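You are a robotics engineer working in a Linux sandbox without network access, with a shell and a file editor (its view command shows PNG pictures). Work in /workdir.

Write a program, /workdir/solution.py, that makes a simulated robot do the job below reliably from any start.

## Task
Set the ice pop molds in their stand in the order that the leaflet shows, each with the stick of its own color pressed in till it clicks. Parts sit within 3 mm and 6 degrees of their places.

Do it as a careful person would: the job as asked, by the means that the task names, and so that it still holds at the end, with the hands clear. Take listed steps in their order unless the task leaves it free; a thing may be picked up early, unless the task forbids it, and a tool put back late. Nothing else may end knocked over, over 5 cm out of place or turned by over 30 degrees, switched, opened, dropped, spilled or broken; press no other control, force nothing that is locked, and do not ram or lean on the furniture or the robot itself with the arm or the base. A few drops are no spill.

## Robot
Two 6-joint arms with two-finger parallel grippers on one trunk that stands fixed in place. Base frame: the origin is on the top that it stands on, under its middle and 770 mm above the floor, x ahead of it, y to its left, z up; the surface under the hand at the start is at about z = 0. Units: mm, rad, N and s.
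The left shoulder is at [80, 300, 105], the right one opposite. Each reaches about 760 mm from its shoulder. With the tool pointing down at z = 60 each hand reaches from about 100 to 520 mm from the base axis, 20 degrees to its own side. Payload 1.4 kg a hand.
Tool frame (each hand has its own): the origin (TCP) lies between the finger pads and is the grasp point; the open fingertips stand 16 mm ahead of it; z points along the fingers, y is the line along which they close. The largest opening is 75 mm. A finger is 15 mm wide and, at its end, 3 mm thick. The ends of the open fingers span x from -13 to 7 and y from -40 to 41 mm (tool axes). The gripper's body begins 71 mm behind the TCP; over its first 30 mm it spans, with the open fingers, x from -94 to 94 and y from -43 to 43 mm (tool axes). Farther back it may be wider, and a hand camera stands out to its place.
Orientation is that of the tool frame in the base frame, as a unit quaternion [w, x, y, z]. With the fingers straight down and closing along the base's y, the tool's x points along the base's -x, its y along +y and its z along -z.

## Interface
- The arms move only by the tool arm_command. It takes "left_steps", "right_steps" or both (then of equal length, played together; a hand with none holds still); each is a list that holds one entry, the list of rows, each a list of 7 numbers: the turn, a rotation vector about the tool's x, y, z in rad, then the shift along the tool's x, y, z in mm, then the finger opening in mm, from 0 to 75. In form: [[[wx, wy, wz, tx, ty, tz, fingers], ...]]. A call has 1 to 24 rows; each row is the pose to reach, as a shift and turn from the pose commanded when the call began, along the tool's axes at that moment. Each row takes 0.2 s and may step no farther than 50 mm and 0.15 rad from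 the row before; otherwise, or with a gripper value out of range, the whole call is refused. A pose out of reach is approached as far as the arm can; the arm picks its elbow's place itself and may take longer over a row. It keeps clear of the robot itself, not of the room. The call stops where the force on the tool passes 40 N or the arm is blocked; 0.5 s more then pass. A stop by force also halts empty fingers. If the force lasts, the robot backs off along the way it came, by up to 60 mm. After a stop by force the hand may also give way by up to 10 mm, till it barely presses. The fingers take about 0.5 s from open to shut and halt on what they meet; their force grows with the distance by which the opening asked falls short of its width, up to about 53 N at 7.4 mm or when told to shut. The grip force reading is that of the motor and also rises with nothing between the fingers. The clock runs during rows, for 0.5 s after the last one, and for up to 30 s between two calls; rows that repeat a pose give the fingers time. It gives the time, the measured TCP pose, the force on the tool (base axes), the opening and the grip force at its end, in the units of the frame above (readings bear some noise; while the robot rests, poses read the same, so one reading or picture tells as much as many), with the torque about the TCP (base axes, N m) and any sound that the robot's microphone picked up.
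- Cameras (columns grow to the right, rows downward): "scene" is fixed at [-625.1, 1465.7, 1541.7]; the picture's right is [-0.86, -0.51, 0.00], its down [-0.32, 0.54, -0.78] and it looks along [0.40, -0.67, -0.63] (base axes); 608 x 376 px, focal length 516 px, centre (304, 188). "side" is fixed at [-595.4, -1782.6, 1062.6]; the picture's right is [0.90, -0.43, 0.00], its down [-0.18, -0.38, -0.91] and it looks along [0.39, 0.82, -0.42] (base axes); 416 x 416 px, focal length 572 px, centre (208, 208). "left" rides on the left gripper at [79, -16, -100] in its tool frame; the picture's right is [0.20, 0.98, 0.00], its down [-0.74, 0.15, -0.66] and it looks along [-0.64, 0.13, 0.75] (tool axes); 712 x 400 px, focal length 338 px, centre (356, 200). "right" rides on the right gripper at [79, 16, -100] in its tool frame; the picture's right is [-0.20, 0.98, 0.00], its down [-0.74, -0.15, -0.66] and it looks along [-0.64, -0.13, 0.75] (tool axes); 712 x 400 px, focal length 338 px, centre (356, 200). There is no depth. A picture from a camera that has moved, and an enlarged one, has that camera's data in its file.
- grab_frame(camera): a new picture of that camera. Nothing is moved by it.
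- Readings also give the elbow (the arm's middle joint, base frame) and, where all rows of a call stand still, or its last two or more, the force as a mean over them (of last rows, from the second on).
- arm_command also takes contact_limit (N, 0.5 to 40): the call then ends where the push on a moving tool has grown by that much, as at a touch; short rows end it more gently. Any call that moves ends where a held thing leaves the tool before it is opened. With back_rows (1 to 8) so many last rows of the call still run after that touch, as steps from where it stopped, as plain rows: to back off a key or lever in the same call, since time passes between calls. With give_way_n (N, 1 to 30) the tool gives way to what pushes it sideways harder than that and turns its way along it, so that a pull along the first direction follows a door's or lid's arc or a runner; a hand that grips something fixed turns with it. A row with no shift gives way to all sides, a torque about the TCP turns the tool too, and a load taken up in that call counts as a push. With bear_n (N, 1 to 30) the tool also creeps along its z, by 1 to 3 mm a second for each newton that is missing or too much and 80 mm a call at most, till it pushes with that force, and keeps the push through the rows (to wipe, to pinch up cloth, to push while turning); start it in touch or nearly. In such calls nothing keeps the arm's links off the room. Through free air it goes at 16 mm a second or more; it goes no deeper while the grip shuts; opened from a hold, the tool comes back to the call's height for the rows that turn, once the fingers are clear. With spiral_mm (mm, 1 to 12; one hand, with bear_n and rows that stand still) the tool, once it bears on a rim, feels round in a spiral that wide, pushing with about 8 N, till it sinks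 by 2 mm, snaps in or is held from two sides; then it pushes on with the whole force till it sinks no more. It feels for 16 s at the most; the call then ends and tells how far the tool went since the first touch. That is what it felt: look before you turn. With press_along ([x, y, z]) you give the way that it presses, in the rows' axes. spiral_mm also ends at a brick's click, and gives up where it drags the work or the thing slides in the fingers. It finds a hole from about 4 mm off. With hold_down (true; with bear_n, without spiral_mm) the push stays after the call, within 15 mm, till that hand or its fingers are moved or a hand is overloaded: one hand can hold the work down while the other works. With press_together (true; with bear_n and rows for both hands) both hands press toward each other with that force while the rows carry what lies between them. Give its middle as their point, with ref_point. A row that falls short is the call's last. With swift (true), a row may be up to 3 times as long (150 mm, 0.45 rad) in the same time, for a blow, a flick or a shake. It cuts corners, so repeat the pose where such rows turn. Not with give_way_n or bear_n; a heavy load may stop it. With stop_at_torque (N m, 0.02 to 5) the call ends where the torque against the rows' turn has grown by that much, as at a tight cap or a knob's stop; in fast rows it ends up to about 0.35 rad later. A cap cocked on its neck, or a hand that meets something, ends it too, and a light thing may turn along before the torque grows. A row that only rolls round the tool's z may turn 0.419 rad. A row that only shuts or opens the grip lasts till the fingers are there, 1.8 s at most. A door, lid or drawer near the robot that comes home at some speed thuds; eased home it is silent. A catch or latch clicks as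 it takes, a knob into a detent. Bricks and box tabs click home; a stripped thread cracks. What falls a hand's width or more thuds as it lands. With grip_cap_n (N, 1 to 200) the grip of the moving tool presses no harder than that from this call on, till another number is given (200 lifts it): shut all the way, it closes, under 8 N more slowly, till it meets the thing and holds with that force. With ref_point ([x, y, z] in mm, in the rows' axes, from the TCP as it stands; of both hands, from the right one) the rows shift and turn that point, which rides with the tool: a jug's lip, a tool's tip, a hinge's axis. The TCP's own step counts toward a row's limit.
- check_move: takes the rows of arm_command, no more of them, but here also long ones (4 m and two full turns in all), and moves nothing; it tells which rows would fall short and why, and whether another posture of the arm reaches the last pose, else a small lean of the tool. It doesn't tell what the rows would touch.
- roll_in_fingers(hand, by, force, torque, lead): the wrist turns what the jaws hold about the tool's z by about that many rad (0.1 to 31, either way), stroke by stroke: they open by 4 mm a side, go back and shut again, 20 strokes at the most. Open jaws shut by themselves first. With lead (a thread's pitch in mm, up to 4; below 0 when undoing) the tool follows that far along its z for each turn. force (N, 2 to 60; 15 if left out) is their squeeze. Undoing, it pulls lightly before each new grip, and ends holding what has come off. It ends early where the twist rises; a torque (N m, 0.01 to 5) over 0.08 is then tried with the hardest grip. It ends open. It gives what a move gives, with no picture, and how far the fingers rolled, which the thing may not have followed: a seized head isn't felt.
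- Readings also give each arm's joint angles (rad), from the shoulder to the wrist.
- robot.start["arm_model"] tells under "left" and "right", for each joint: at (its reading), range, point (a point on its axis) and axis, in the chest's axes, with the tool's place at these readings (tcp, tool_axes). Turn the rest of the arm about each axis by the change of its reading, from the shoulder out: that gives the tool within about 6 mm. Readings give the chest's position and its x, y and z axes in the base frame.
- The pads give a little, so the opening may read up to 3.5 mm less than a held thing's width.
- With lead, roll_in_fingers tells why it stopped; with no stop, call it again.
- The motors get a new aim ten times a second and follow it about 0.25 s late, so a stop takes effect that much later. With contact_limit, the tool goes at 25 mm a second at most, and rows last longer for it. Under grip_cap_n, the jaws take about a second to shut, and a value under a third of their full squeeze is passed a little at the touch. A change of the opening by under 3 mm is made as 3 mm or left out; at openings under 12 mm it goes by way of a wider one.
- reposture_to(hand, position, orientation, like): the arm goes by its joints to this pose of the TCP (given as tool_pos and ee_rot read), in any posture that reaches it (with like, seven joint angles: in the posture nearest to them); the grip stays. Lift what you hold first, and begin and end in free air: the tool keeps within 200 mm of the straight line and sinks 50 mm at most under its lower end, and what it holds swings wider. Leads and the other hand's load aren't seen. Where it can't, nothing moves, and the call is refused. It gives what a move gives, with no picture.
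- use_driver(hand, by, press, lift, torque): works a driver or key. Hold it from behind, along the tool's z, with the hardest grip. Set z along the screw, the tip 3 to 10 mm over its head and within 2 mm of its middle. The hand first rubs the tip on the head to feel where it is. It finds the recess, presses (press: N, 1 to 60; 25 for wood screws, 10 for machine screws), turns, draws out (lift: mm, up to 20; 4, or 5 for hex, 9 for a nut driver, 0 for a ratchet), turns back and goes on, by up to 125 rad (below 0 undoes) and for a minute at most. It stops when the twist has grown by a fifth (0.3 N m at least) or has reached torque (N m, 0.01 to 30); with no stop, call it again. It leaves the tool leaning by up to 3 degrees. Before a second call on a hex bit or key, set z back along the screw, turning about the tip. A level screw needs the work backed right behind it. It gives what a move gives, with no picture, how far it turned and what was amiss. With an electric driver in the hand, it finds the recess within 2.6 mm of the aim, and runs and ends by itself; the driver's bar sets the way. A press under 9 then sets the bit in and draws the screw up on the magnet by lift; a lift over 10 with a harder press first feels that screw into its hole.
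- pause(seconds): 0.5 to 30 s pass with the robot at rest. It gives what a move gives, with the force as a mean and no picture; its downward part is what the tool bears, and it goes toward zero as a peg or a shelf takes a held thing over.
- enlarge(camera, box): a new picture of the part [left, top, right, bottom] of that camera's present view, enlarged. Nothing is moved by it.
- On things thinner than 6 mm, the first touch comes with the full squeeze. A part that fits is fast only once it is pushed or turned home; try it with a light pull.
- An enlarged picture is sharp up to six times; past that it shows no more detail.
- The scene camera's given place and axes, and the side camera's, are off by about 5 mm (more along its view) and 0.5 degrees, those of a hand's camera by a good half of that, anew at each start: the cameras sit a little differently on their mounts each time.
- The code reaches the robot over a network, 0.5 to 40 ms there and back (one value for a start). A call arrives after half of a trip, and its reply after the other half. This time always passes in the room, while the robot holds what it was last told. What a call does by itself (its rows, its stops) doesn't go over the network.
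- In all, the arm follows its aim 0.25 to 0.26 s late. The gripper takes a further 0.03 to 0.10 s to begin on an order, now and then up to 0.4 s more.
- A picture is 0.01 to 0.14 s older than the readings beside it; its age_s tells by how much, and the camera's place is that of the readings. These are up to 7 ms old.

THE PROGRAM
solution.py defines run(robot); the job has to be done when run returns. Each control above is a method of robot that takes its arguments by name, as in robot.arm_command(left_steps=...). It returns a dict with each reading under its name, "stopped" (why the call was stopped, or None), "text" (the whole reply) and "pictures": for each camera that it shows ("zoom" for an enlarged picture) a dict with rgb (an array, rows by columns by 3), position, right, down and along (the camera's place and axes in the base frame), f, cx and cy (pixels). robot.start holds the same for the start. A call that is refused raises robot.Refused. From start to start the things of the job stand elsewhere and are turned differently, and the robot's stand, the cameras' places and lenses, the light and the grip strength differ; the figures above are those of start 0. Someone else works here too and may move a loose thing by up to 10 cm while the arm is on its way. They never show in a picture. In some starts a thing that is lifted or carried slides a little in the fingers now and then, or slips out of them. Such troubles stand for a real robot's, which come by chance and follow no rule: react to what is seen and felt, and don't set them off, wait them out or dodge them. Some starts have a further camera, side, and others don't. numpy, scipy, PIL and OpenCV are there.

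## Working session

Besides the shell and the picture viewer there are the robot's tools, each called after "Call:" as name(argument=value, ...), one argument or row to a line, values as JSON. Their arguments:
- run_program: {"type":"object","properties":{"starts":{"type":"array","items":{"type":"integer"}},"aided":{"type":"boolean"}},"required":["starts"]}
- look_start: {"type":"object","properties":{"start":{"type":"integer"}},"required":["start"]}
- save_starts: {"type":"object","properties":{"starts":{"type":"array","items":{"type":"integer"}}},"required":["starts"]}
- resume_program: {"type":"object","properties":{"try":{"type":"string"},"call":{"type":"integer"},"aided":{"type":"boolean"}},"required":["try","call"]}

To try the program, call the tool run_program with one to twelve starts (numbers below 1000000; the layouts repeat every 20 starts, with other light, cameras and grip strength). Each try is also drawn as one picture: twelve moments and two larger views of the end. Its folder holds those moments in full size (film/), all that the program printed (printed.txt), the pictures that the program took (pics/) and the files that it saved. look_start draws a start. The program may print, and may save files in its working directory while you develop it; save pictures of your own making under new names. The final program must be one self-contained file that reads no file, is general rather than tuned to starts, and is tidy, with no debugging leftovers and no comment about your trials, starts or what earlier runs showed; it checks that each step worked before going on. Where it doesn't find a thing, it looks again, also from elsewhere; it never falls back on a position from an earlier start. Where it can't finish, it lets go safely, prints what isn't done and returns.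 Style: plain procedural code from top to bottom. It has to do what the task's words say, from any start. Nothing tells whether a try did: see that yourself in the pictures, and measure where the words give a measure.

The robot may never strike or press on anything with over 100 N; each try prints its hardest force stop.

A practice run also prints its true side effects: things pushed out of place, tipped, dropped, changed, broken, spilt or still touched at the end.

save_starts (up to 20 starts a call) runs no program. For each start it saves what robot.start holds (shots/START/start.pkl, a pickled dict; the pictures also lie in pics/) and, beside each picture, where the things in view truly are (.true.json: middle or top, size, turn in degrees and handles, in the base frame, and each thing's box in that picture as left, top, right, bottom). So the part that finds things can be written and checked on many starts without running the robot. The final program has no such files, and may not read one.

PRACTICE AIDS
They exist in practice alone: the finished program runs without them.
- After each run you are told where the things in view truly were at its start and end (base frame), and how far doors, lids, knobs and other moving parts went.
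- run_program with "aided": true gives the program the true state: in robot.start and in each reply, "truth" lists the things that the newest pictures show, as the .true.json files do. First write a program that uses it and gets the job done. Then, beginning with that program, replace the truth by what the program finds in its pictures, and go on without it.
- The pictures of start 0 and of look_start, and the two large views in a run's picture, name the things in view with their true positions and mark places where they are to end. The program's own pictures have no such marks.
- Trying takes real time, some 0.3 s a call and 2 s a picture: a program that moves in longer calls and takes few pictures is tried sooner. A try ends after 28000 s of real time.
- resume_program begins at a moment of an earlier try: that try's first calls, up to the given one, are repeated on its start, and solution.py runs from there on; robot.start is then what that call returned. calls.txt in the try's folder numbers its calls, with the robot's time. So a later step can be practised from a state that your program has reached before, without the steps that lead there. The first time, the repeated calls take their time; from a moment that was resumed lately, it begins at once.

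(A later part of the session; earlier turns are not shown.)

View /workdir/v/a.png

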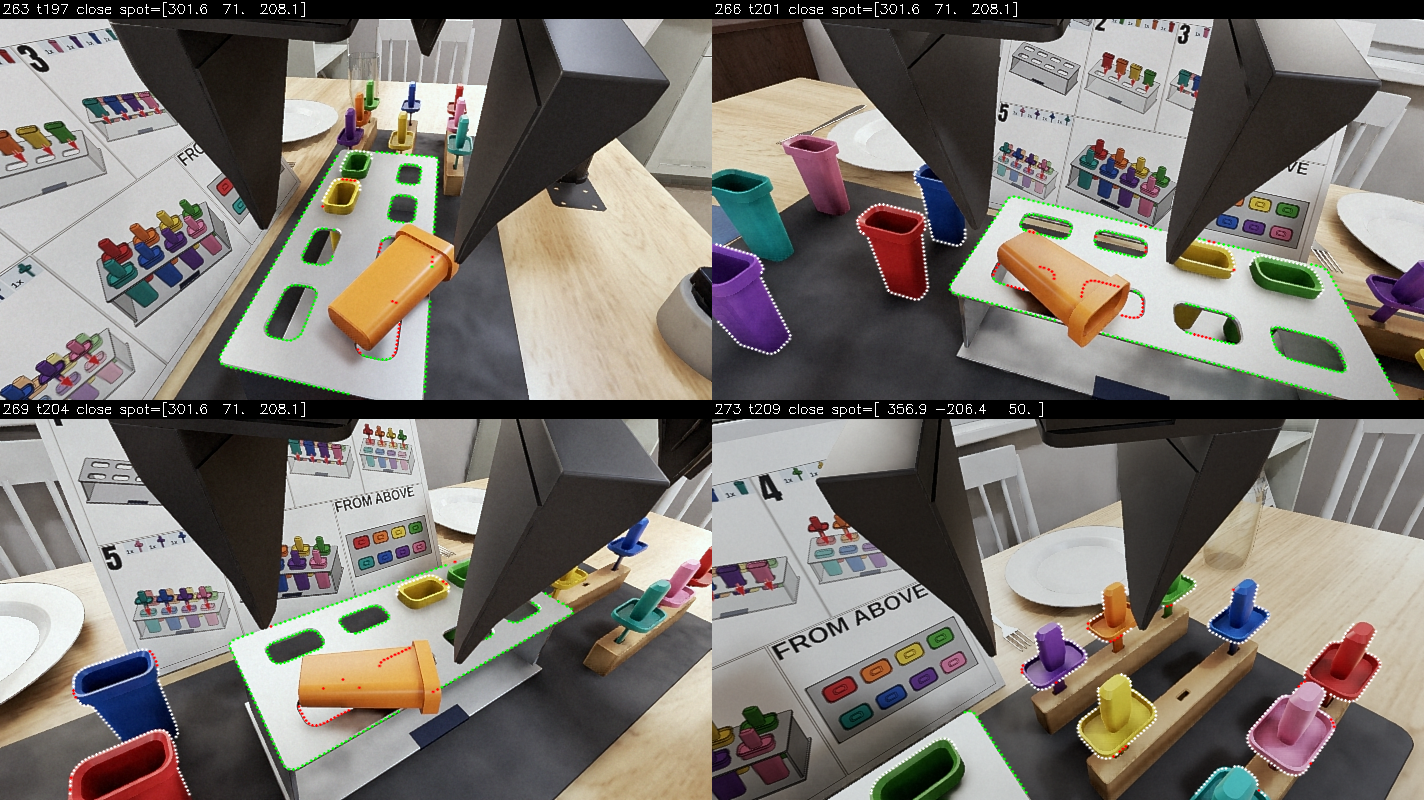

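```bash
cd /workdir && ls && wc -l src/*.py && cat mk.sh && cat devhead.py devtail.py && cat src/1_base.py
```

```text
build.sh
calib.py
calib2.py
calib3.py
calls.py
colstat.py
core.py
dbg.py
dbgsp.py
devhead.py
devtail.py
drop.py
e1.py
ed.py
exp1.py
exp_head.py
fake.py
fing.py
fing2.py
fit_006_start1.pkl
fit_006_start6.pkl
fit_all.pkl
freeze.py
gen_poses.py
h1.pkl
harvest.py
jl.py
job8.pkl
jobA.pkl
jobB.pkl
job_start4.pkl
job_start6.pkl
kin.py
lib_motion.py
mk.sh
mkdrop.sh
mkfake.sh
mont.py
pics
post1.py
post2.py
post3.py
post4.py
post5.py
post6.py
post7.py
post8.py
post9.py
r24.pkl
rep.py
runs
shots
solution.py
src
src_v1
src_v2
src_v3
src_v4
src_v4pre
src_v5
start0
stat1.py
stat2.py
stat3.py
stat4.py
summ.sh
sv.pkl
svlib.py
t1.py
t10.py
t11.py
t12.py
t13.py
t14.py
t15.py
t16.py
t17.py
t18.py
t19.py
t2.py
t20.py
t21.py
t22.py
t23.py
t24.py
t25.py
t26.py
t27.py
t28.py
t29.py
t3.py
t30.py
t31.py
t32.py
t33.py
t34.py
t35.py
t4.py
t40.py
t41.py
t42.py
t43.py
t44.py
t45.py
t5.py
undefined.py
v
vis0.py
  137 src/1_base.py
  134 src/2_arm.py
  285 src/3_see.py
  381 src/4_map.py
  228 src/5_move.py
  198 src/6_survey.py
  545 src/7_handle.py
 1908 total
#!/bin/bash
cd /workdir; ./build.sh; cat core.py devhead.py devtail.py > solution.py; python3 -c "import solution" && python3 undefined.py solution.py


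# ================================================================ DEV
import pickle as _pickle, traceback as _tb, sys as _sys
np.set_printoptions(precision=1, suppress=True, linewidth=200)
class Rec:
    def __init__(s, robot):
        s._r = robot; s.start = robot.start; s.Refused = robot.Refused; s.log = []
    def __getattr__(s, name):
        f = getattr(s._r, name)
        def call(**kw):
            try:
                r = f(**kw)
            except s.Refused as e:
                s.log.append((name, kw, ('refused', str(e)))); raise
            c = dict(r)
            if 'pictures' in c:
                c['pictures'] = {k: {a: b for a, b in p.items() if a != 'rgb'} for k, p in c['pictures'].items()}
            s.log.append((name, kw, c))
            return r
        return call
    def save(s):
        _pickle.dump((s.start, s.log), open('log.pkl', 'wb'))
def yaw(T): return (np.degrees(np.arctan2(T[1,0],T[0,0]))+90)%180-90
def fmt(T): return '%s r%s' % (T[:3,3], turn_vector(T[:3,:3])/DEG)
def tru(reply, name):
    t = reply.get('truth') or []
    if isinstance(t, dict): t = t.get('things', [])
    for x in t:
        if x['name'] == '%s ice pop %s' % name: return (x['centre'], x['yaw'], x['tilt'], x['foot_top_z'])
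def terr(job, name, arm=None):
    t = tru(job.robot.log[-1][2], name) if not isinstance(job.robot.log[-1][2], tuple) else None
    if t is None or (arm is None and name not in job.things): return None
    T = job.things[name] if arm is None else tool_now(job, arm) @ arm.held.pose
    e = carried(T, (0, 0, -LENGTH[name[1]] / 2)) - t[0]
    if np.linalg.norm(e) > 8 or t[2] > 10: return '%s TRUE %s' % (e, t)
    return np.r_[e, (yaw(T) - t[1] - 90 + 90) % 180 - 90]
_OUT = []
def DBG(job, arm, tag, view=None, **kw):
    def f(v):
        if isinstance(v, (float, np.floating)): return '%.2f' % v
        if isinstance(v, tuple) and len(v) == 2 and isinstance(v[0], float): return '%.2f/%d' % v
        return str(v)
    line = "%d t%.0f %s %s" % (len(job.robot.log) if job else 0, job.reply["time"] if job else 0, tag, ' '.join('%s=%s' % (k, f(v)) for k, v in kw.items()))
    _OUT.append(line)
    if _HOOK and job: _HOOK(job, arm, tag, view, line)
_HOOK = None
_run = run
def run(robot):
    robot = Rec(robot)
    try:
        _run(robot)
    except Exception:
        _OUT.append(_tb.format_exc()[-700:]); print(_OUT[-1][-200:])
    robot.save(); open('dbg.txt', 'w').write('\n'.join(_OUT) + '\n')
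"""Set ice pop molds in their stand as the leaflet shows and click each one's stick in.

The hand cameras fit outline models to what they see. One Kalman filter holds the
things' poses together with each arm's reading errors, so moves are made in true
coordinates. Poses are 4 x 4 matrices; lengths are in mm.
"""
from itertools import combinations, product
from types import SimpleNamespace

import cv2
import numpy as np
from scipy.spatial import ConvexHull
from scipy.spatial.transform import Rotation

HANDS = {"left": 1, "right": -1}
JOINTS = [0, 1, 3, 4, 5, 6]
DEG = np.pi / 180
UP = np.array([0.0, 0.0, 1.0])

# Hue, half width of the hue band and least saturation of each colour.
COLOURS = {
    "red": (0, 7, 0.35), "orange": (23, 10, 0.64), "yellow": (48, 11, 0.4),
    "green": (108, 28, 0.2), "teal": (176, 22, 0.22), "blue": (223, 14, 0.4),
    "purple": (277, 26, 0.2), "pink": (332, 20, 0.2),
}

# A part's frame lies in the middle of its top, y along its wide side, z up.
MAT_Z = 9.0
LENGTH = {"mold": 88.0, "stick": 106.0}
STANDING_Z = {"mold": MAT_Z + 88.0, "stick": MAT_Z + 110.0}
COLLAR = 10.0
TRAY = 45.0
MIDDLE = np.array([0.0, 0.0, -35.0])
# The turns, in degrees, in which a part comes to rest on a flat top.
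RESTING = {"mold": [(0, 0, 0), (0, 86, 0), (85, 0, 0), (0, 180, 0)],
           "stick": [(0, 107, 0), (114, 0, 0)]}
PLATE_Z = MAT_Z + 86.0
HOLES = [np.array([x, y, 0.0]) for x in (30, -30) for y in (99, 33, -33, -99)]


class Trouble(Exception):
    """A step did not work out."""


# ---------------------------------------------------------------- geometry

def turn(vector):
    return cv2.Rodrigues(np.array(vector, float))[0]


def turn_vector(matrix):
    return Rotation.from_matrix(matrix).as_rotvec()


def pose(rotation=np.eye(3), place=(0, 0, 0)):
    result = np.eye(4)
    result[:3, :3], result[:3, 3] = rotation, place
    return result


def shift(x, y, z):
    return pose(place=(x, y, z))


def inverse(frame):
    return pose(frame[:3, :3].T, -frame[:3, :3].T @ frame[:3, 3])


def carried(frame, points):
    return np.asarray(points, float) @ frame[:3, :3].T + frame[:3, 3]


def nudged(frame, change):
    """The frame shifted by change[:3] and turned about its origin by change[3:]."""
    return pose(turn(change[3:]) @ frame[:3, :3], frame[:3, 3] + change[:3])


def gap(start, end):
    """The change that nudges start onto end."""
    return np.r_[end[:3, 3] - start[:3, 3], turn_vector(end[:3, :3] @ start[:3, :3].T)]


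def turned_about(frame, pivot, vector):
    rotation = turn(vector)
    return pose(rotation, pivot - rotation @ pivot) @ frame


def pointing(place, heading, tilt):
    """A tool pose whose fingers lean by tilt from straight down toward heading (degrees)."""
    down = np.diag([-1.0, 1.0, -1.0])
    return pose(turn([0, 0, heading * DEG]) @ turn([0, -tilt * DEG, 0]) @ down, place)


def lean_of(frame):
    return np.arccos(np.clip(frame[2, 2], -1, 1)) / DEG


def ring(depth, width, radius, z):
    """Corners of a rounded rectangle, counterclockwise."""
    angles = np.concatenate([np.linspace(k, k + 1, 5) for k in range(4)]) * np.pi / 2
    signs = np.repeat([(1, 1), (-1, 1), (-1, -1), (1, -1)], 5, axis=0)
    flat = signs * [depth / 2 - radius, width / 2 - radius]
    flat = flat + radius * np.c_[np.cos(angles), np.sin(angles)]
    return np.c_[flat, np.full(20, z)]


def solid(*rings):
    return np.vstack([ring(*sizes) for sizes in rings])


# Each part is a list of convex solids.
SHAPES = {
    "mold": [
        solid((27.6, 47, 8, 0), (29, 49, 8.8, -1.5), (29, 49, 8.8, -COLLAR)),
        solid((24, 42.6, 7.7, -COLLAR), (17.7, 34.7, 4.6, -88)),
    ],
    "stick": [
        solid((8.8, 17.6, 4, 0), (12.2, 22, 4.4, -3), (12.2, 22, 4.4, -25), (11, 17, 3, -41)),
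        solid((32, 52, 8.4, -36.7), (33, 53, 8.9, -38), (33, 53, 8.9, -41), (22, 42, 6, -TRAY)),
        solid((4, 11.7, 1, -TRAY), (4, 11.7, 1, -102), (3, 7, 1, -106)),
    ],
}
STAND_BOX = solid((120.6, 288.4, 6.5, 0), (120.6, 288.4, 6.5, MAT_Z - PLATE_Z))


def finger_solids(opening):
    """Both fingers as convex solids in the tool frame."""
    sections = [
        [(back, 0, z), (front, 0, z), (outer, thick, z), (back, 2, z)]
        for z, back, front, outer, thick in (
            (14.4, -5.3, 6.7, 6.7, 2.6), (-12.7, -26, 7, 7, 7.2),
            (-50.1, -48.8, 9, 2.4, 27), (-69, -60, 7.3, 7.3, 30.5))
    ]
    pieces = [np.vstack(sections[:2]), np.vstack(sections[1:])]
    return [(piece + [0, opening / 2, 0]) * [1, side, 1] for side in (1, -1) for piece in pieces]
```

```bash
cd /workdir && cat src/2_arm.py src/3_see.py
```

```text
# ---------------------------------------------------------------- the arms and their errors

# Per arm: joint offsets, joint sag per N m, shift and turn of its foot, and of its camera.
ARM_SPREAD = np.r_[
    np.array([0.7, 0.7, 0.8, 2.5, 2.0, 2.5, 0.01, 0.07, 0.15, 0.2, 0.2, 0.01]) * DEG,
    15, 7, 8, 0.5 * DEG, DEG, 0.5 * DEG, 0.3, 0.3, 0.3, [0.35 * DEG] * 3]
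ARM_SAG = np.array([0, 0.04, 0, 0.3, 0.25, 0]) * DEG
LINK_KG = np.array([1.3, 1.0, 0.4, 0.4, 0.7])
PLAY = np.r_[[0.6] * 3, [0.22 * DEG] * 3]
# Room kept at both ends of each joint's range; an arm at full stretch is read poorly.
JOINT_MARGIN = np.array([[0.05, 0.05, 0.55, 0.05, 0.05, 0.05], [-0.05] * 6]).T


def picture_pose(picture):
    axes = np.array([picture["right"], picture["down"], picture["along"]]).T
    return pose(Rotation.from_matrix(axes).as_matrix(), picture["position"])


def read_pose(reply, hand):
    rotation = Rotation.from_quat(np.roll(reply[hand + "_ee_rot"], -1))
    return pose(rotation.as_matrix(), reply[hand + "_tool_pos"])


def new_arm(start, hand, first_index):
    model = start["arm_model"][hand]
    chest = pose(np.array(start["chest axes"]).T, start["chest position"])
    axes = np.array(model["axis"])[JOINTS] @ chest[:3, :3].T
    tool_axes = Rotation.from_matrix(np.array(model["tool_axes"]).T).as_matrix()
    stated_mount = inverse(read_pose(start, hand)) @ picture_pose(start["pictures"][hand])
    return SimpleNamespace(
        hand=hand, side=HANDS[hand], rest=np.array(model["at"])[JOINTS],
        limits=np.array(model["range"])[JOINTS] + JOINT_MARGIN,
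        axes=axes / np.linalg.norm(axes, axis=1)[:, None],
        points=carried(chest, np.array(model["point"])[JOINTS]),
        tool=chest @ pose(tool_axes, model["tcp"]),
        stated_mount=stated_mount, mount=stated_mount,
        errors=np.r_[np.zeros(6), ARM_SAG, np.zeros(12)],
        index=np.arange(first_index, first_index + 24),
        opening=75.0, held=None, aim=None, parked=False, knows_stand=False)


def chain(arm, angles):
    """The tool pose at these joint angles, with each joint's axis and a point on it."""
    rotation, place, axes, points = np.eye(3), np.zeros(3), [], []
    for axis, point, angle in zip(arm.axes, arm.points, angles - arm.rest):
        axes.append(rotation @ axis)
        points.append(rotation @ point + place)
        rotation = rotation @ turn(axis * angle)
        place = points[-1] - rotation @ point
    return pose(rotation, place) @ arm.tool, np.array(axes), np.array(points)


def gravity_torques(tool, axes, points):
    middles = np.array([(points[1] + points[2]) / 2, (points[2] + points[3]) / 2,
                        points[4], points[5], carried(tool, (-40, 0, -100))])
    beyond = np.triu(np.ones((6, 5)), -1) * LINK_KG
    levers = beyond @ middles - beyond.sum(1)[:, None] * points
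    return (axes * np.cross(levers, -9.81e-3 * UP)).sum(1)


def true_tool(arm, angles, errors):
    torques = gravity_torques(*chain(arm, angles))
    tool = chain(arm, angles + errors[:6] + errors[6:12] * torques)[0]
    return shift(*errors[12:15]) @ turned_about(tool, arm.points[0], errors[15:18])


def true_mount(arm, errors):
    return pose(turn(errors[21:]), errors[18:21]) @ arm.mount


def camera_slopes(arm, angles):
    """How the camera's pose changes with each of the arm's errors."""
    tool, axes, points = chain(arm, angles)
    place = (tool @ arm.mount)[:3, 3]
    joints = np.c_[np.cross(axes, place - points), axes].T
    foot = np.eye(6)
    foot[:3, 3:] = np.cross(np.eye(3), place - points[0]).T
    sag = joints * gravity_torques(tool, axes, points)
    mount = np.kron(np.eye(2), tool[:3, :3])
    mount[:3, 3:] = np.cross(tool[:3, :3].T, place - tool[:3, 3]).T
    return np.c_[joints, sag, foot, mount]


def solve_joints(arm, goal, errors=None):
    """Joint readings that give this pose as read or, with errors, in truth; None if none do."""
    angles = arm.rest.copy()
    offset = goal[:3, 3] - arm.points[0]
    angles[0] = np.arctan2(offset[1], offset[0]) * arm.axes[0, 2]
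    wanted = goal
    for _ in range(1 if errors is None else 3):
        for _ in range(25):
            tool, axes, points = chain(arm, angles)
            miss = gap(tool, wanted) * [1, 1, 1, 200, 200, 200]
            if np.abs(miss).max() < 0.02:
                break
            slopes = np.c_[np.cross(axes, tool[:3, 3] - points), 200 * axes].T
            step = np.linalg.solve(slopes.T @ slopes + np.eye(6), slopes.T @ miss)
            angles += step * min(1, 0.4 / np.abs(step).max())
        else:
            return None
        if errors is not None:
            wanted = tool @ inverse(true_tool(arm, angles, errors)) @ goal
    return angles


def reach(arm, goal, room=0.0):
    """Joint readings for a true pose, or None where that leaves a joint too little room."""
    angles = solve_joints(arm, goal, arm.errors)
    if angles is None:
        return None
    inside = np.minimum(angles - arm.limits[:, 0], arm.limits[:, 1] - angles)
    return angles if inside.min() > room else None


def lean_to_reach(arm, goal, pivot, most=40):
    """The goal leaned away from the shoulder about pivot, no more than it takes to reach it."""
    outward = (goal[:3, 3] - arm.points[0]) * [1, 1, 0]
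    axis = np.cross(outward, UP) / np.linalg.norm(outward)
    for lean in np.arange(0, most + 0.1, 1.5):
        leaned = turned_about(goal, pivot, axis * lean * DEG)
        if reach(arm, leaned) is not None:
            return leaned
    return None


def joint_readings(job, arm, as_read=None):
    angles = solve_joints(arm, read_pose(job.reply, arm.hand) if as_read is None else as_read)
    return np.array(job.reply[arm.hand + "_joint angles"])[JOINTS] if angles is None else angles


def tool_now(job, arm):
    return true_tool(arm, joint_readings(job, arm), arm.errors)


# ---------------------------------------------------------------- outlines in pictures

def balanced(rgb):
    """The picture with its colour cast taken out, judged by its greyish parts."""
    image = rgb.astype(np.float32)
    pixels = image[::4, ::4].reshape(-1, 3)
    pixels = pixels[(pixels.max(1) > 30) & (pixels.max(1) < 245)]
    gains = np.ones(3, np.float32)
    for limit in (0.25, 0.15, 0.1):
        scaled = pixels * gains
        grey = pixels[np.ptp(scaled, axis=1) < limit * scaled.max(1)]
        if len(grey) > 200:
            gains = np.median(grey.mean(1, keepdims=True) / grey, axis=0)
    return np.minimum(image * gains, 255)


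def new_view(picture, camera, mount, opening):
    """A picture prepared for measuring: colour maps, and a mask of the hand's own fingers."""
    image = balanced(picture["rgb"])
    smooth = cv2.GaussianBlur(image, (0, 0), 0.6)
    hue, saturation, value = cv2.split(cv2.cvtColor(smooth / 255, cv2.COLOR_RGB2HSV))
    lit = np.clip(saturation * value / 0.04 - 1, 0, 1)
    lavender = (np.abs(hue - 300) < 16) & (saturation < 0.35) & (value > 0.55)  # Pink in glare.
    hue[lavender], saturation[lavender] = 320, 1.6 * saturation[lavender]
    maps = {}
    for colour, (middle, width, least) in COLOURS.items():
        in_band = np.clip((width + 2 - np.abs((hue - middle + 180) % 360 - 180)) / 4, 0, 1)
        maps[colour] = in_band * np.clip((saturation - least) / 0.12 + 0.5, 0, 1) * lit
    view = SimpleNamespace(
        image=image, maps=maps, value=value,
        grey=np.log(smooth.min(2) + 20), camera=camera, focal=picture["f"],
        centre=np.array([picture["cx"], picture["cy"]]) - 0.5,
        hidden=np.zeros(hue.shape, np.uint8))
    view.coloured = cv2.dilate((sum(maps.values()) > 0.5).astype(np.uint8), np.ones((5, 5)))
    paint(view.hidden, [hull_of(view, mount, piece) for piece in finger_solids(opening)], 2)
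    view.hidden[330:] = 1
    return view


def depths(camera, points):
    return (points - camera[:3, 3]) @ camera[:3, 2]


def project(view, camera, points):
    local = (points - camera[:3, 3]) @ camera[:3, :3]
    return local[..., :2] / np.maximum(local[..., 2:], 5) * view.focal + view.centre


def ray(view, pixel):
    return view.camera[:3, :3] @ np.r_[(np.array(pixel) - view.centre) / view.focal, 1]


def hull_of(view, camera, points):
    return cv2.convexHull(project(view, camera, points).astype(np.float32))[:, 0]


def paint(mask, hulls, rim=0):
    for hull in hulls:
        corners = np.round(np.clip(hull, -3000, 3000) * 8).astype(np.int32)
        cv2.fillConvexPoly(mask, corners, 1, shift=3)
        if rim:
            cv2.polylines(mask, [corners], True, 1, 2 * rim + 1, shift=3)
    return mask


def sample(image, pixels):
    pixels = pixels.astype(np.float32)
    return cv2.remap(image, pixels[..., 0], pixels[..., 1], cv2.INTER_LINEAR,
                     borderMode=cv2.BORDER_REPLICATE)


def in_sight(mask, pixels):
    """Which pixels lie in the picture and off the mask."""
    limits = np.array(mask.shape[::-1]) - 5
    inside = ((pixels > 4) & (pixels < limits)).all(1)
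    columns, rows = np.round(pixels[inside]).astype(int).T
    inside[inside] = mask[rows, columns] == 0
    return inside


def beyond_hull(hull, pixels):
    """How far pixels lie outside a convex outline (below zero inside)."""
    sides = np.roll(hull, -1, axis=0) - hull
    normals = sides[:, ::-1] * [1, -1] / (np.linalg.norm(sides, axis=1)[:, None] + 1e-9)
    return (pixels @ normals.T - (hull * normals).sum(1)).max(1)


def outline(view, camera, corners, step=4.0):
    """Points along a convex solid's outline, with their pixels and outward normals."""
    flat = project(view, camera, corners)
    first = cv2.convexHull(flat.astype(np.float32), returnPoints=False).ravel()
    second = np.roll(first, -1)
    sides = flat[second] - flat[first]
    lengths = np.linalg.norm(sides, axis=1) + 1e-9
    ends = np.cumsum(lengths)
    along = np.arange(step / 2, min(ends[-1], 5000), step)
    side = np.searchsorted(ends, along)
    share = 1 - (ends[side] - along) / lengths[side]
    near, far = (np.maximum(depths(camera, corners[end[side]]), 5) for end in (first, second))
    weight = (share * near / (share * near + (1 - share) * far))[:, None]
    points = corners[first[side]] * (1 - weight) + corners[second[side]] * weight
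    normals = sides[side][:, ::-1] * [1, -1] / lengths[side, None]
    return points, flat[first[side]] + sides[side] * share[:, None], normals


def silhouette(view, camera, solids, others=()):
    """The outline of several solids together, less what runs inside the other hulls."""
    hulls = [hull_of(view, camera, piece) for piece in solids]
    pieces = []
    for k, piece in enumerate(solids):
        points, pixels, normals = outline(view, camera, piece)
        keep = np.ones(len(points), bool)
        for hull in hulls[:k] + hulls[k + 1:] + list(others):
            keep &= beyond_hull(hull, pixels) > 1.5
        pieces.append((points[keep], pixels[keep], normals[keep]))
    return [np.concatenate(column) for column in zip(*pieces)]


def profiles(image, pixels, normals, span):
    steps = np.arange(-span, span + 0.5)
    return sample(image, pixels[:, None] + steps[:, None] * normals[:, None])


def peak(values, index):
    """Where each row peaks near its index, to a fraction of a step."""
    rows = np.arange(len(values))
    before, at, after = (values[rows, index + k] for k in (-1, 0, 1))
    bend = np.minimum(before - 2 * at + after, -1e-6)
    return index + np.clip(0.5 * (before - after) / bend, -0.7, 0.7)


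def colour_edges(view, colour, pixels, normals, span):
    """How far along each normal the colour ends, and whether it clearly does."""
    member = profiles(view.maps[colour], pixels, normals, span + 4)
    three = (member[:, :-2] + member[:, 1:-1] + member[:, 2:]) / 3
    drop = three[:, 1:-5] - three[:, 5:-1]
    best = np.argmax(drop * (1 - 0.3 * np.linspace(-1, 1, 2 * span + 1) ** 2), axis=1)
    shades = profiles(view.image, pixels, normals, span + 3)
    contrast = np.linalg.norm(shades[:, 2:] - shades[:, :-2], axis=2)
    rows = np.arange(len(pixels))
    sharpest = best + 1 + np.argmax(contrast[rows[:, None], best[:, None] + [1, 2, 3]], axis=1)
    return peak(contrast, sharpest) - span - 2, drop[rows, best] > 0.35


def shade_edges(grey, pixels, normals, span):
    """How far along each normal the picture turns darker, and whether it clearly does."""
    shades = profiles(grey, pixels, normals, span + 2)
    drop = shades[:, :-2] - shades[:, 2:]
    score = np.minimum(drop, 0.3 + 0.2 * drop)[:, 1:-1]
    best = 1 + np.argmax(score * (1 - 0.5 * np.linspace(-1, 1, 2 * span + 1) ** 2), axis=1)
    return peak(drop, best) - span - 1, drop[np.arange(len(pixels)), best] > 0.08


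def edge_slopes(view, camera, points, normals, origin):
    """How far outline points move along their normals as their body is nudged about origin."""
    local = (points - camera[:3, 3]) @ camera[:3, :3]
    slopes = np.c_[normals, -(normals * local[:, :2]).sum(1) / local[:, 2]]
    slopes = slopes * (view.focal / local[:, 2:]) @ camera[:3, :3].T
    return np.c_[slopes, np.cross(points - origin, slopes)]


def edge_weights(offsets, clear, span):
    """Robust weights; a wide search is trusted less."""
    return clear / (1 + (offsets / max(0.8, span / 3)) ** 2) / max(1.5, span / 3) ** 2


def agreeing(view, camera, points, offsets, clear):
    """Which outline points have their edge within a millimetre."""
    return clear & (np.abs(offsets) < np.maximum(1.6, view.focal / depths(camera, points)))


def fit_body(views, start, spread, edges_in, spans):
    """Fit one body's pose to its edges; spread is the covariance of the start's error."""
    change = np.zeros(6)
    for span in spans:
        frame, gain, pull, agreed = nudged(start, change), np.zeros((6, 6)), np.zeros(6), []
        for view in views:
            points, normals, offsets, clear = edges_in(view, frame, span)
            agreed += list(agreeing(view, view.camera, points, offsets, clear))
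            slopes = edge_slopes(view, view.camera, points, normals, frame[:3, 3])
            weighted = slopes.T * edge_weights(offsets, clear, span)
            gain, pull = gain + weighted @ slopes, pull + weighted @ offsets
        change = np.linalg.solve(np.eye(6) + spread @ gain, spread @ (pull + gain @ change))
    return sum(agreed) / max(len(agreed), 20 * len(views)), nudged(start, change)


NO_EDGES = np.zeros((0, 3)), np.zeros((0, 2)), np.zeros(0), np.zeros(0, bool)


def calibrate_mount(arm, picture, opening):
    """Find where the camera truly sits from the outline of the open fingers."""
    view = new_view(picture, arm.mount, arm.mount, opening)
    dark = np.log(cv2.GaussianBlur(view.image.max(2), (0, 0), 0.6) + 60)

    def edges_in(view, frame, span):
        solids = [carried(frame, piece) for piece in finger_solids(opening)]
        points, pixels, normals = silhouette(view, view.camera, solids)
        keep = pixels[:, 1] < 265
        offsets, clear = shade_edges(-dark, pixels[keep], normals[keep], span)
        return points[keep], normals[keep], offsets, clear

    spread = np.diag(np.r_[[3.0] * 3, [0.15 * DEG] * 3] ** 2)
    spans = (24, 20, 16, 12, 9, 6, 4, 3, 3)
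    share, fingers = fit_body([view], np.eye(4), spread, edges_in, spans)
    if share > 0.6:
        arm.mount = inverse(fingers) @ arm.mount
    return share > 0.6


def stand_outline(view, camera, frame):
    """Edge points of the plate and its holes; the normals point off the plate's face."""
    rims = [outline(view, camera, carried(frame, STAND_BOX[:20]), 5.0)]
    if depths(camera, carried(frame, STAND_BOX[:20])).min() < 10:
        corners = carried(frame, STAND_BOX[:20])
        sides = np.roll(corners, -1, axis=0) - corners
        long = np.flatnonzero(np.linalg.norm(sides, axis=1) > 50)
        points = np.vstack([corners[k] + np.linspace(0, 1, 60)[:, None] * sides[k] for k in long])
        ahead = np.repeat(sides[long], 60, axis=0) * 0.001
        keep = depths(camera, points) > 30
        pixels = project(view, camera, points[keep])
        along = project(view, camera, (points + ahead)[keep]) - pixels
        normals = along[:, ::-1] * [-1, 1] / np.linalg.norm(along, axis=1)[:, None]
        rims = [(points[keep], pixels, normals)]
    for hole in HOLES:
        lips = [carried(frame, hole + ring(*sizes))
                for sizes in ((24.2, 43.6, 7.8, -0.9), (26, 45.4, 8.7, 0))]
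        if depths(camera, lips[0]).min() > 30:
            for lip, other in (lips, lips[::-1]):
                points, pixels, normals = outline(view, camera, lip)
                keep = beyond_hull(hull_of(view, camera, other), pixels) < 0
                rims.append((points[keep], pixels[keep], -normals[keep]))
    return [np.concatenate(column) for column in zip(*rims)]


def stand_edges(view, camera, frame, span, hidden):
    points, pixels, normals = stand_outline(view, camera, frame)
    keep = in_sight(hidden | view.coloured, pixels) & (depths(camera, points) < 420)
    if not keep.any():
        return NO_EDGES
    return points[keep], normals[keep], *shade_edges(view.grey, pixels[keep], normals[keep], span)


def behind_stand(job, camera, points):
    """Which points the stand hides, or blurs with their mirror image in its plate."""
    if "stand" not in job.things:
        return np.zeros(len(points), bool)
    to_stand = inverse(job.things["stand"])
    starts = carried(to_stand, points)
    ways = carried(to_stand, camera[:3, 3]) - starts + 1e-9
    low, high = (STAND_BOX.min(0) - starts) / ways, (STAND_BOX.max(0) + 2 * UP - starts) / ways
    enter, leave = np.minimum(low, high).max(1), np.maximum(low, high).min(1)
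    return (enter < leave) & (leave > 0) & (enter < 1)


def shown_solids(name, frame, in_hand=False):
    """A part's solids, without the blade of a stick that stands in something."""
    solids = SHAPES[name[1]]
    if name[1] == "stick" and not in_hand and lean_of(frame) < 30:
        solids = solids[:2]
    return [carried(frame, piece) for piece in solids]


def part_edges(job, view, camera, name, frame, span, hidden, others=(), in_hand=False):
    solids = shown_solids(name, frame, in_hand)
    if depths(camera, np.vstack(solids)).min() < 20:
        return NO_EDGES
    points, pixels, normals = silhouette(view, camera, solids, others)
    keep = in_sight(hidden, pixels)
    if not in_hand:
        keep &= ~behind_stand(job, camera, points)
    if name[1] == "stick":
        keep &= depths(frame, points) < -2.5  # The handle's top glares.
    if not keep.any():
        return NO_EDGES
    points, pixels, normals = points[keep], pixels[keep], normals[keep]
    offsets, clear = colour_edges(view, name[0], pixels, normals, span)
    clear &= in_sight(hidden, pixels + normals * offsets[:, None])
    return points, normals, offsets, clear


def part_hulls(view, camera, name, frame, in_hand=False):
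    return [hull_of(view, camera, piece) for piece in shown_solids(name, frame, in_hand)
            if depths(camera, piece).min() > 10]
```

```bash
cd /workdir && cat src/4_map.py
```

```text
# ---------------------------------------------------------------- the map of things

NAMES = ["stand"] + [(colour, kind) for kind in SHAPES for colour in COLOURS]
STATES = 48 + 6 * len(NAMES)
WIDE = (26, 22, 17, 12, 8, 5, 3, 3)


def new_job(robot):
    arms = {hand: new_arm(robot.start, hand, 24 * k) for k, hand in enumerate(HANDS)}
    return SimpleNamespace(
        robot=robot, reply=robot.start, arms=arms, covariance=None, things={}, rails={},
        last_seen={}, blocked=[], readings=[], order=None, snaps=0, stand_moved=False,
        done=set(), clicked=set(), lost=set(), stuck=set())


def spread_of(across, up, lean, spin):
    return np.diag(np.array([across, across, up, lean * DEG, lean * DEG, spin * DEG]) ** 2)


def index_of(name):
    return 48 + 6 * NAMES.index(name) + np.arange(6)


def remember(job, name, frame, spread):
    """Put a thing on the map, forgetting what was known of it."""
    index = index_of(name)
    job.covariance[index] = job.covariance[:, index] = 0
    job.covariance[np.ix_(index, index)] = spread
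    job.things[name] = frame


def remember_on(job, name, frame, base, spread):
    """Put a thing on the map that rests on another and shares its errors."""
    remember(job, name, frame, spread)
    link = np.eye(STATES)
    link[np.ix_(index_of(name), index_of(base))] = np.eye(6)
    lever = frame[:3, 3] - job.things[base][:3, 3]
    link[np.ix_(index_of(name)[:3], index_of(base)[3:])] = np.cross(np.eye(3), lever).T
    job.covariance = link @ job.covariance @ link.T


def forget(job, name):
    if name in job.things:
        job.last_seen[name] = carried(job.things.pop(name), MIDDLE)
    job.done.discard(name)


def twin_of(name):
    return name[0], "stick" if name[1] == "mold" else "mold"


def near_twin(job, name):
    """Whether the other part of this colour may be so near as to blur a mapped part's outline."""
    twin = job.things.get(twin_of(name))
    return twin is None or np.linalg.norm((twin[:3, 3] - job.things[name][:3, 3])[:2]) < 70


def measure_things(job, view, camera, frames, span):
    """The edges of all mapped things in the view, nearer ones hiding those behind."""
    distance = {name: np.linalg.norm(frame[:3, 3] - camera[:3, 3])
                for name, frame in frames.items() if name != "stand"}
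    hulls = {name: part_hulls(view, camera, name, frames[name]) for name in distance}
    hidden, edges = view.hidden.copy(), {}
    for name in sorted(distance, key=distance.get):
        twin = hulls.get(twin_of(name), ())
        if distance[name] < 400 and hulls[name]:
            edges[name] = part_edges(job, view, camera, name, frames[name], span, hidden, twin)
        paint(hidden, hulls[name], 2)
    if "stand" in frames:
        edges["stand"] = stand_edges(view, camera, frames["stand"], span, view.hidden)
    return {name: found for name, found in edges.items() if len(found[0]) >= 8}


def fit_map(job, arm, view, spans, ignored, start=0):
    """Fit the camera and all mapped things to a view together; the map stays as it is."""
    prior = np.zeros((STATES + 6, STATES + 6))
    prior[:STATES, :STATES], prior[STATES:, STATES:] = job.covariance, np.diag(PLAY ** 2)
    to_camera = np.zeros((6, STATES + 6))
    to_camera[:, arm.index], to_camera[:, STATES:] = camera_slopes(arm, view.angles), np.eye(6)
    change = np.zeros(STATES + 6)
    change[:STATES] = start
    for span in (*spans, None):
        errors = arm.errors + change[arm.index]
        camera = true_tool(arm, view.angles, errors) @ true_mount(arm, errors)
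        camera = nudged(camera, change[STATES:])
        frames = {name: nudged(frame, change[index_of(name)]) for name, frame in job.things.items()}
        edges = measure_things(job, view, camera, frames, span or 3)
        if span is None:
            break
        gain, pull = np.zeros_like(prior), np.zeros(STATES + 6)
        for name, (points, normals, offsets, clear) in edges.items():
            if name not in ignored:
                slopes = -edge_slopes(view, camera, points, normals, camera[:3, 3]) @ to_camera
                slopes[:, index_of(name)] = edge_slopes(
                    view, camera, points, normals, frames[name][:3, 3])
                weighted = slopes.T * edge_weights(offsets, clear, span)
                gain += weighted @ slopes
                pull += weighted @ offsets
        posterior = np.linalg.solve(np.eye(STATES + 6) + prior @ gain, prior)
        change = posterior @ (pull + gain @ change)
    seen = {name: (agreeing(view, camera, points, offsets, clear).mean(), len(points))
            for name, (points, _, offsets, clear) in edges.items()}
    return SimpleNamespace(errors=errors, camera=camera, frames=frames, seen=seen, change=change,
                           covariance=(posterior + posterior.T)[:STATES, :STATES] / 2)


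def fits(name, share):
    return share > (0.4 if name == "stand" else 0.55)


def track(job, arm, view, spans=(10, 7, 5, 3, 3), start=0):
    """Update the map from a view. Things that don't match their outline don't count."""
    fit = fit_map(job, arm, view, spans, (), start)
    misfits = [name for name, (share, _) in fit.seen.items() if not fits(name, share)]
    if misfits:
        fit = fit_map(job, arm, view, spans, misfits, start)
    job.covariance = fit.covariance
    for other in job.arms.values():
        other.errors = other.errors + fit.change[other.index]
    job.things = fit.frames
    view.camera, view.seen = fit.camera, fit.seen


def confirmed(view, name, least=25):
    share, count = view.seen.get(name, (0, 0))
    return count >= least and fits(name, share)


def missed(view, name):
    """Whether a thing should show well in the view, and doesn't."""
    share, count = view.seen.get(name, (0, 0))
    return (count >= 50 and share < 0.25) or (count >= 20 and share < 0.1)


def stand_support(job, view):
    seen = [(0.5, 60)] + [view.seen[name] for name in ["stand", *job.done] if name in view.seen]
    return sum(share * count for share, count in seen) / sum(count for _, count in seen)


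def stand_missed(job, view):
    """Whether the view speaks against the outlines of the stand and of the parts in it."""
    return stand_support(job, view) < 0.33


def take_view(job, arm):
    picture = job.robot.grab_frame(camera=arm.hand)["pictures"][arm.hand]
    angles = joint_readings(job, arm, picture_pose(picture) @ inverse(arm.stated_mount))
    mount = true_mount(arm, arm.errors)
    camera = true_tool(arm, angles, arm.errors) @ mount
    view = new_view(picture, camera, mount, job.reply[arm.hand + "_gripper_width"])
    view.angles, view.seen, view.mount = angles, {}, mount
    if arm.held is not None:
        view.fingers = view.hidden.copy()
        paint(view.hidden, part_hulls(view, mount, arm.held.name, arm.held.pose, True), 4)
    return view


# ---------------------------------------------------------------- finding things

SCALE = 3  # Shapes are matched in pictures this many times smaller.


def shrunk(image):
    return cv2.blur(image.astype(np.float32), (SCALE, SCALE))[::SCALE, ::SCALE]


def colour_patches(job, view, name):
    """Patches of a part's colour that its twin doesn't explain, and where it could show at all."""
    covered, twin = view.hidden.copy(), twin_of(name)
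    if twin in job.things:
        paint(covered, part_hulls(view, view.camera, twin, job.things[twin]), 3)
    unclear = sum(view.maps[colour] for colour in COLOURS if colour != name[0]) > 0.5
    unclear |= (view.value > 0.93) & (view.maps[name[0]] <= 0.5)
    free = ((view.maps[name[0]] > 0.5) & (covered == 0)).astype(np.uint8)
    count, labels, stats, middles = cv2.connectedComponentsWithStats(
        cv2.morphologyEx(free, cv2.MORPH_CLOSE, np.ones((7, 7))))
    areas = stats[:, cv2.CC_STAT_AREA]
    patches = [(shrunk(labels == label), middles[label])
               for label in 1 + np.argsort(-areas[1:])[:3] if areas[label] > 300]
    return patches, shrunk((covered == 0) * (1 - 0.7 * unclear))


def slide_outline(view, name, frame, patch, visible, slack=10):
    """Slide a part's outline over a patch; gives the best overlap and its middle's pixel then."""
    hulls = part_hulls(view, view.camera, name, frame)
    pixel = project(view, view.camera, carried(frame, MIDDLE))
    if len(hulls) < 2 or np.ptp(np.vstack(hulls), axis=0).max() > 600:
        return 0.0, pixel
    corner = np.floor(np.vstack(hulls).min(0) / SCALE).astype(int)
    size = np.ceil(np.vstack(hulls).max(0) / SCALE).astype(int) - corner + 1
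    stencil = paint(np.zeros(size[::-1], np.uint8), [hull / SCALE - corner for hull in hulls])
    window = np.float32([[1, 0, slack - corner[0]], [0, 1, slack - corner[1]]])
    covered, shown = (
        cv2.matchTemplate(cv2.warpAffine(image, window, tuple(size + 2 * slack)),
                          stencil.astype(np.float32), cv2.TM_CCORR) for image in (patch, visible))
    overlap = covered / (shown + patch.sum() - covered + 0.1 * (stencil.sum() - shown) + 1)
    row, column = np.unravel_index(np.argmax(overlap), overlap.shape)
    return overlap[row, column], pixel + SCALE * (np.array([column, row]) - slack)


def point_at_height(view, pixel, height):
    way = ray(view, pixel)
    distance = np.clip((height - view.camera[2, 3]) / min(way[2], -1e-3), 40, 700)
    return view.camera[:3, 3] + distance * way


def standing_match(job, view, name):
    """How well a standing part can cover a patch of its colour, and its pose then."""
    patches, visible = colour_patches(job, view, name)
    height, best = STANDING_Z[name[1]], (0.0, None)
    for patch, middle in patches:
        for spin in np.arange(-90, 90, 30) * DEG:
            overlap, pixel = 1.0, middle
            for _ in range(3):
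                place = point_at_height(view, pixel, height + MIDDLE[2])
                frame = pose(turn(spin * UP), (*place[:2], height))
                if overlap < 0.3 or np.linalg.norm(place - view.camera[:3, 3]) > 380:
                    break
                overlap, pixel = slide_outline(view, name, frame, patch, visible)
            else:
                best = max(best, (overlap, frame), key=lambda match: match[0])
    return best


def shows_plainly(view, fit, name):
    """Whether much of a part's outline is in the view, and matches."""
    share, count = fit.seen.get(name, (0, 0))
    whole = silhouette(view, fit.camera, shown_solids(name, fit.frames[name]))[0]
    return share > 0.6 and count > max(25, 0.44 * len(whole))


def update_parts(job, arm, view):
    """Drop the parts that are gone from their places, and map those that stand elsewhere."""
    job.stand_moved |= stand_missed(job, view)
    for name in NAMES[1:]:
        settled = name in job.done and (job.stand_moved or near_twin(job, name))
        if not settled and missed(view, name):
            forget(job, name)
    certain = [*job.done, arm.held and arm.held.name]
    certain += [name for name in view.seen if confirmed(view, name, 8)]
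    trial = SimpleNamespace(things=dict(job.things), covariance=job.covariance.copy())
    found, spans = {}, (14, 12, 10, 8, 6, 4, 3)
    for colour in COLOURS:
        matches = [(*standing_match(job, view, (colour, kind)), (colour, kind))
                   for kind in SHAPES if (colour, kind) not in certain]
        overlap, frame, name = max(matches, key=lambda match: match[0], default=(0, None, None))
        if overlap > 0.55:
            found[name] = frame, spread_of(20, 0.3, 0.1 if name[1] == "mold" else 1, 15)
            remember(trial, name, *found[name])
    fit = fit_map(trial, arm, view, spans, ()) if found else None
    added = [name for name in found if shows_plainly(view, fit, name)]
    for name in added:
        remember(job, name, *found[name])
    if added:
        track(job, arm, view, (*spans, 3))
    job.rails.update({name: job.things[name] for name in added if name[1] == "stick"})


def meeting_point(views, pixels):
    """Where the rays through these pixels come closest to each other."""
    ways = [ray(view, pixel) for view, pixel in zip(views, pixels)]
    flats = [np.eye(3) - np.outer(way, way) / (way @ way) for way in ways]
    places = [flat @ view.camera[:3, 3] for flat, view in zip(flats, views)]
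    return np.linalg.solve(sum(flats) + 1e-9 * np.eye(3), sum(places))


def all_attitudes():
    for lean in np.arange(0, 181, 22.5) * DEG:
        for heading in np.linspace(0, 2 * np.pi, max(1, round(16 * np.sin(lean))), endpoint=False):
            for spin in np.arange(0, 180, 30) * DEG:
                yield turn(heading * UP) @ turn([0, lean, 0]) @ turn(spin * UP)


def levelled(kind, frame):
    """The nearest pose in which a part could rest on a flat top."""
    ups = [frame[:3, :3] @ (turn(np.array(attitude) * DEG)[2] * [side, side, 1])
           for attitude in RESTING[kind] for side in (1, -1)]
    up = max(ups, key=lambda way: way[2])
    return turned_about(frame, carried(frame, MIDDLE), np.cross(up, UP))


def free_pose(job, views, name, spot):
    """The pose of a part that lies near spot in any attitude, from several views, or None.

    A pose in a hole, at rest or on the map is preferred unless another fits clearly better.
    """
    used, masks, pixels = [], [], []
    for view in views:
        patches, visible = colour_patches(job, view, name)
        patches = [(patch, pixel) for patch, pixel in patches if np.linalg.norm(
            np.cross(ray(view, pixel), spot - view.camera[:3, 3])) < 80]
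        if patches:
            used.append(view)
            masks.append((sum(patch for patch, _ in patches), visible))
            pixels.append(patches[0][1])
    if len(used) < 2:
        return job.things.get(name)

    def matched(rotation, middle):
        frame = pose(rotation, middle - rotation @ MIDDLE)
        overlaps, slid = zip(*(slide_outline(view, name, frame, *mask)
                               for view, mask in zip(used, masks)))
        return np.mean(overlaps), rotation, meeting_point(used, slid)

    def edges_in(view, frame, span):
        return part_edges(job, view, view.camera, name, frame, span, view.blocked)

    def judged(start, spread, spans):
        share, frame = fit_body(used, start, spread, edges_in, spans)
        overlap = np.mean([slide_outline(view, name, frame, *mask, 0)[0]
                           for view, mask in zip(used, masks)])
        return share, overlap, frame

    middle = meeting_point(used, pixels)
    for view in used:
        view.blocked = view.hidden.copy()
        for other, frame in job.things.items():
            nearer = depths(view.camera, carried(frame, MIDDLE)) < depths(view.camera, middle) + 10
            if other not in ("stand", name) and (nearer or other == twin_of(name)):
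                paint(view.blocked, part_hulls(view, view.camera, other, frame), 2)
    for hole in HOLES if name[1] == "mold" else ():
        frame = job.things["stand"] @ shift(*(hole + COLLAR * UP))
        DBG(job, None, 'hole', share=judged(frame, spread_of(1, 0.3, 0.3, 1), (4, 3, 3))[0]) if np.linalg.norm((frame[:3, 3] - middle)[:2]) < 45 else 0
        if judged(frame, spread_of(1, 0.3, 0.3, 1), (4, 3, 3))[0] > 0.55:
            return frame
    matches = [matched(rotation, middle) for rotation in all_attitudes()]
    matches = [matched(*match[1:]) for match in sorted(matches, key=lambda match: -match[0])[:40]]
    share, overlap, frame = max(
        (judged(pose(rotation, middle - rotation @ MIDDLE), spread_of(8, 8, 12, 12),
                (12, 12, 9, 9, 6, 6, 4, 3, 3))
         for _, rotation, middle in sorted(matches, key=lambda match: -match[0])[:10]),
        key=lambda fit: fit[0] + fit[1])
    DBG(job, None, 'free', share=share, overlap=overlap, views=len(used), pose=fmt(frame), mid=carried(frame, (0, 0, -LENGTH[name[1]] / 2)), lean=lean_of(frame), truth=tru(job.reply, name))
    for start in (levelled(name[1], frame), job.things.get(name)):
        if start is not None:
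            rival = judged(start, spread_of(3, 1.5, 0.3, 4), (8, 6, 4, 3, 3))
            DBG(job, None, 'rival', share=rival[0], overlap=rival[1], lean=lean_of(rival[2]))
            if rival[0] + rival[1] > share + overlap - 0.1:
                share, overlap, frame = rival
    return frame if share > 0.55 and share + overlap > 1.1 else None


def stand_guesses(view, height):
    """The poses at this height at which the view, laid flat, best shows the plate's pattern."""
    cell, origin = 2.0, np.array([60.0, -400.0])
    grid = np.stack(np.meshgrid(np.arange(270), np.arange(400), indexing="ij"), axis=2)
    floor = np.dstack([origin + cell * grid, np.full(grid.shape[:2], height)])
    pixels, away = project(view, view.camera, floor), depths(view.camera, floor)
    usable = in_sight(view.hidden | view.coloured, pixels.reshape(-1, 2)).reshape(away.shape)
    usable = cv2.erode((usable & (away > 30) & (away < 400)).astype(np.uint8), np.ones((3, 3)))
    slopes = np.dstack(np.gradient(cv2.GaussianBlur(sample(view.grey, pixels), (0, 0), 1.0)))
    slopes *= (usable / (np.linalg.norm(slopes, axis=2) + 0.05))[..., None]
    slopes = cv2.GaussianBlur(slopes, (0, 0), 1.0)
    spins, scores = np.arange(-90, 90, 3) * DEG, []
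    for spin in spins:
        plate, *holes = (
            (corners @ turn(spin * UP).T)[:, 1::-1] / cell + 82
            for corners in [STAND_BOX[:20]] + [hole + ring(24, 44, 8, 0) for hole in HOLES])
        stencil = paint(np.zeros((165, 165), np.uint8), [plate])
        stencil = stencil - paint(np.zeros_like(stencil), holes)
        pattern = np.dstack(np.gradient(stencil.astype(np.float32)))
        scores.append(cv2.matchTemplate(slopes, pattern, cv2.TM_CCORR))
    best, best_spin = np.max(scores, axis=0), spins[np.argmax(scores, axis=0)]
    peaks = np.argwhere(best == cv2.dilate(best, np.ones((15, 15))))
    return [pose(turn(best_spin[tuple(at)] * UP), (*(origin + cell * (at + 82)), height))
            for at in sorted(peaks, key=lambda at: -best[tuple(at)])[:8]]


def find_stand(view):
    """The stand's pose as the camera makes it out, with the arm's errors in it, or None."""
    def edges_in(view, frame, span):
        return stand_edges(view, view.camera, frame, span, view.hidden)

    best = 25, None
    for offset in (0, -12, 12, -24, 24):
        for guess in stand_guesses(view, PLATE_Z + offset):
            share, frame = fit_body([view], guess, spread_of(10, 8, 3, 3), edges_in, WIDE[1:])
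            score = (share - 0.6) * len(edges_in(view, frame, 3)[0])
            best = max(best, (score, frame), key=lambda match: match[0])
    DBG(None, None, 'stand', score=best[0])
    return best[1]
```

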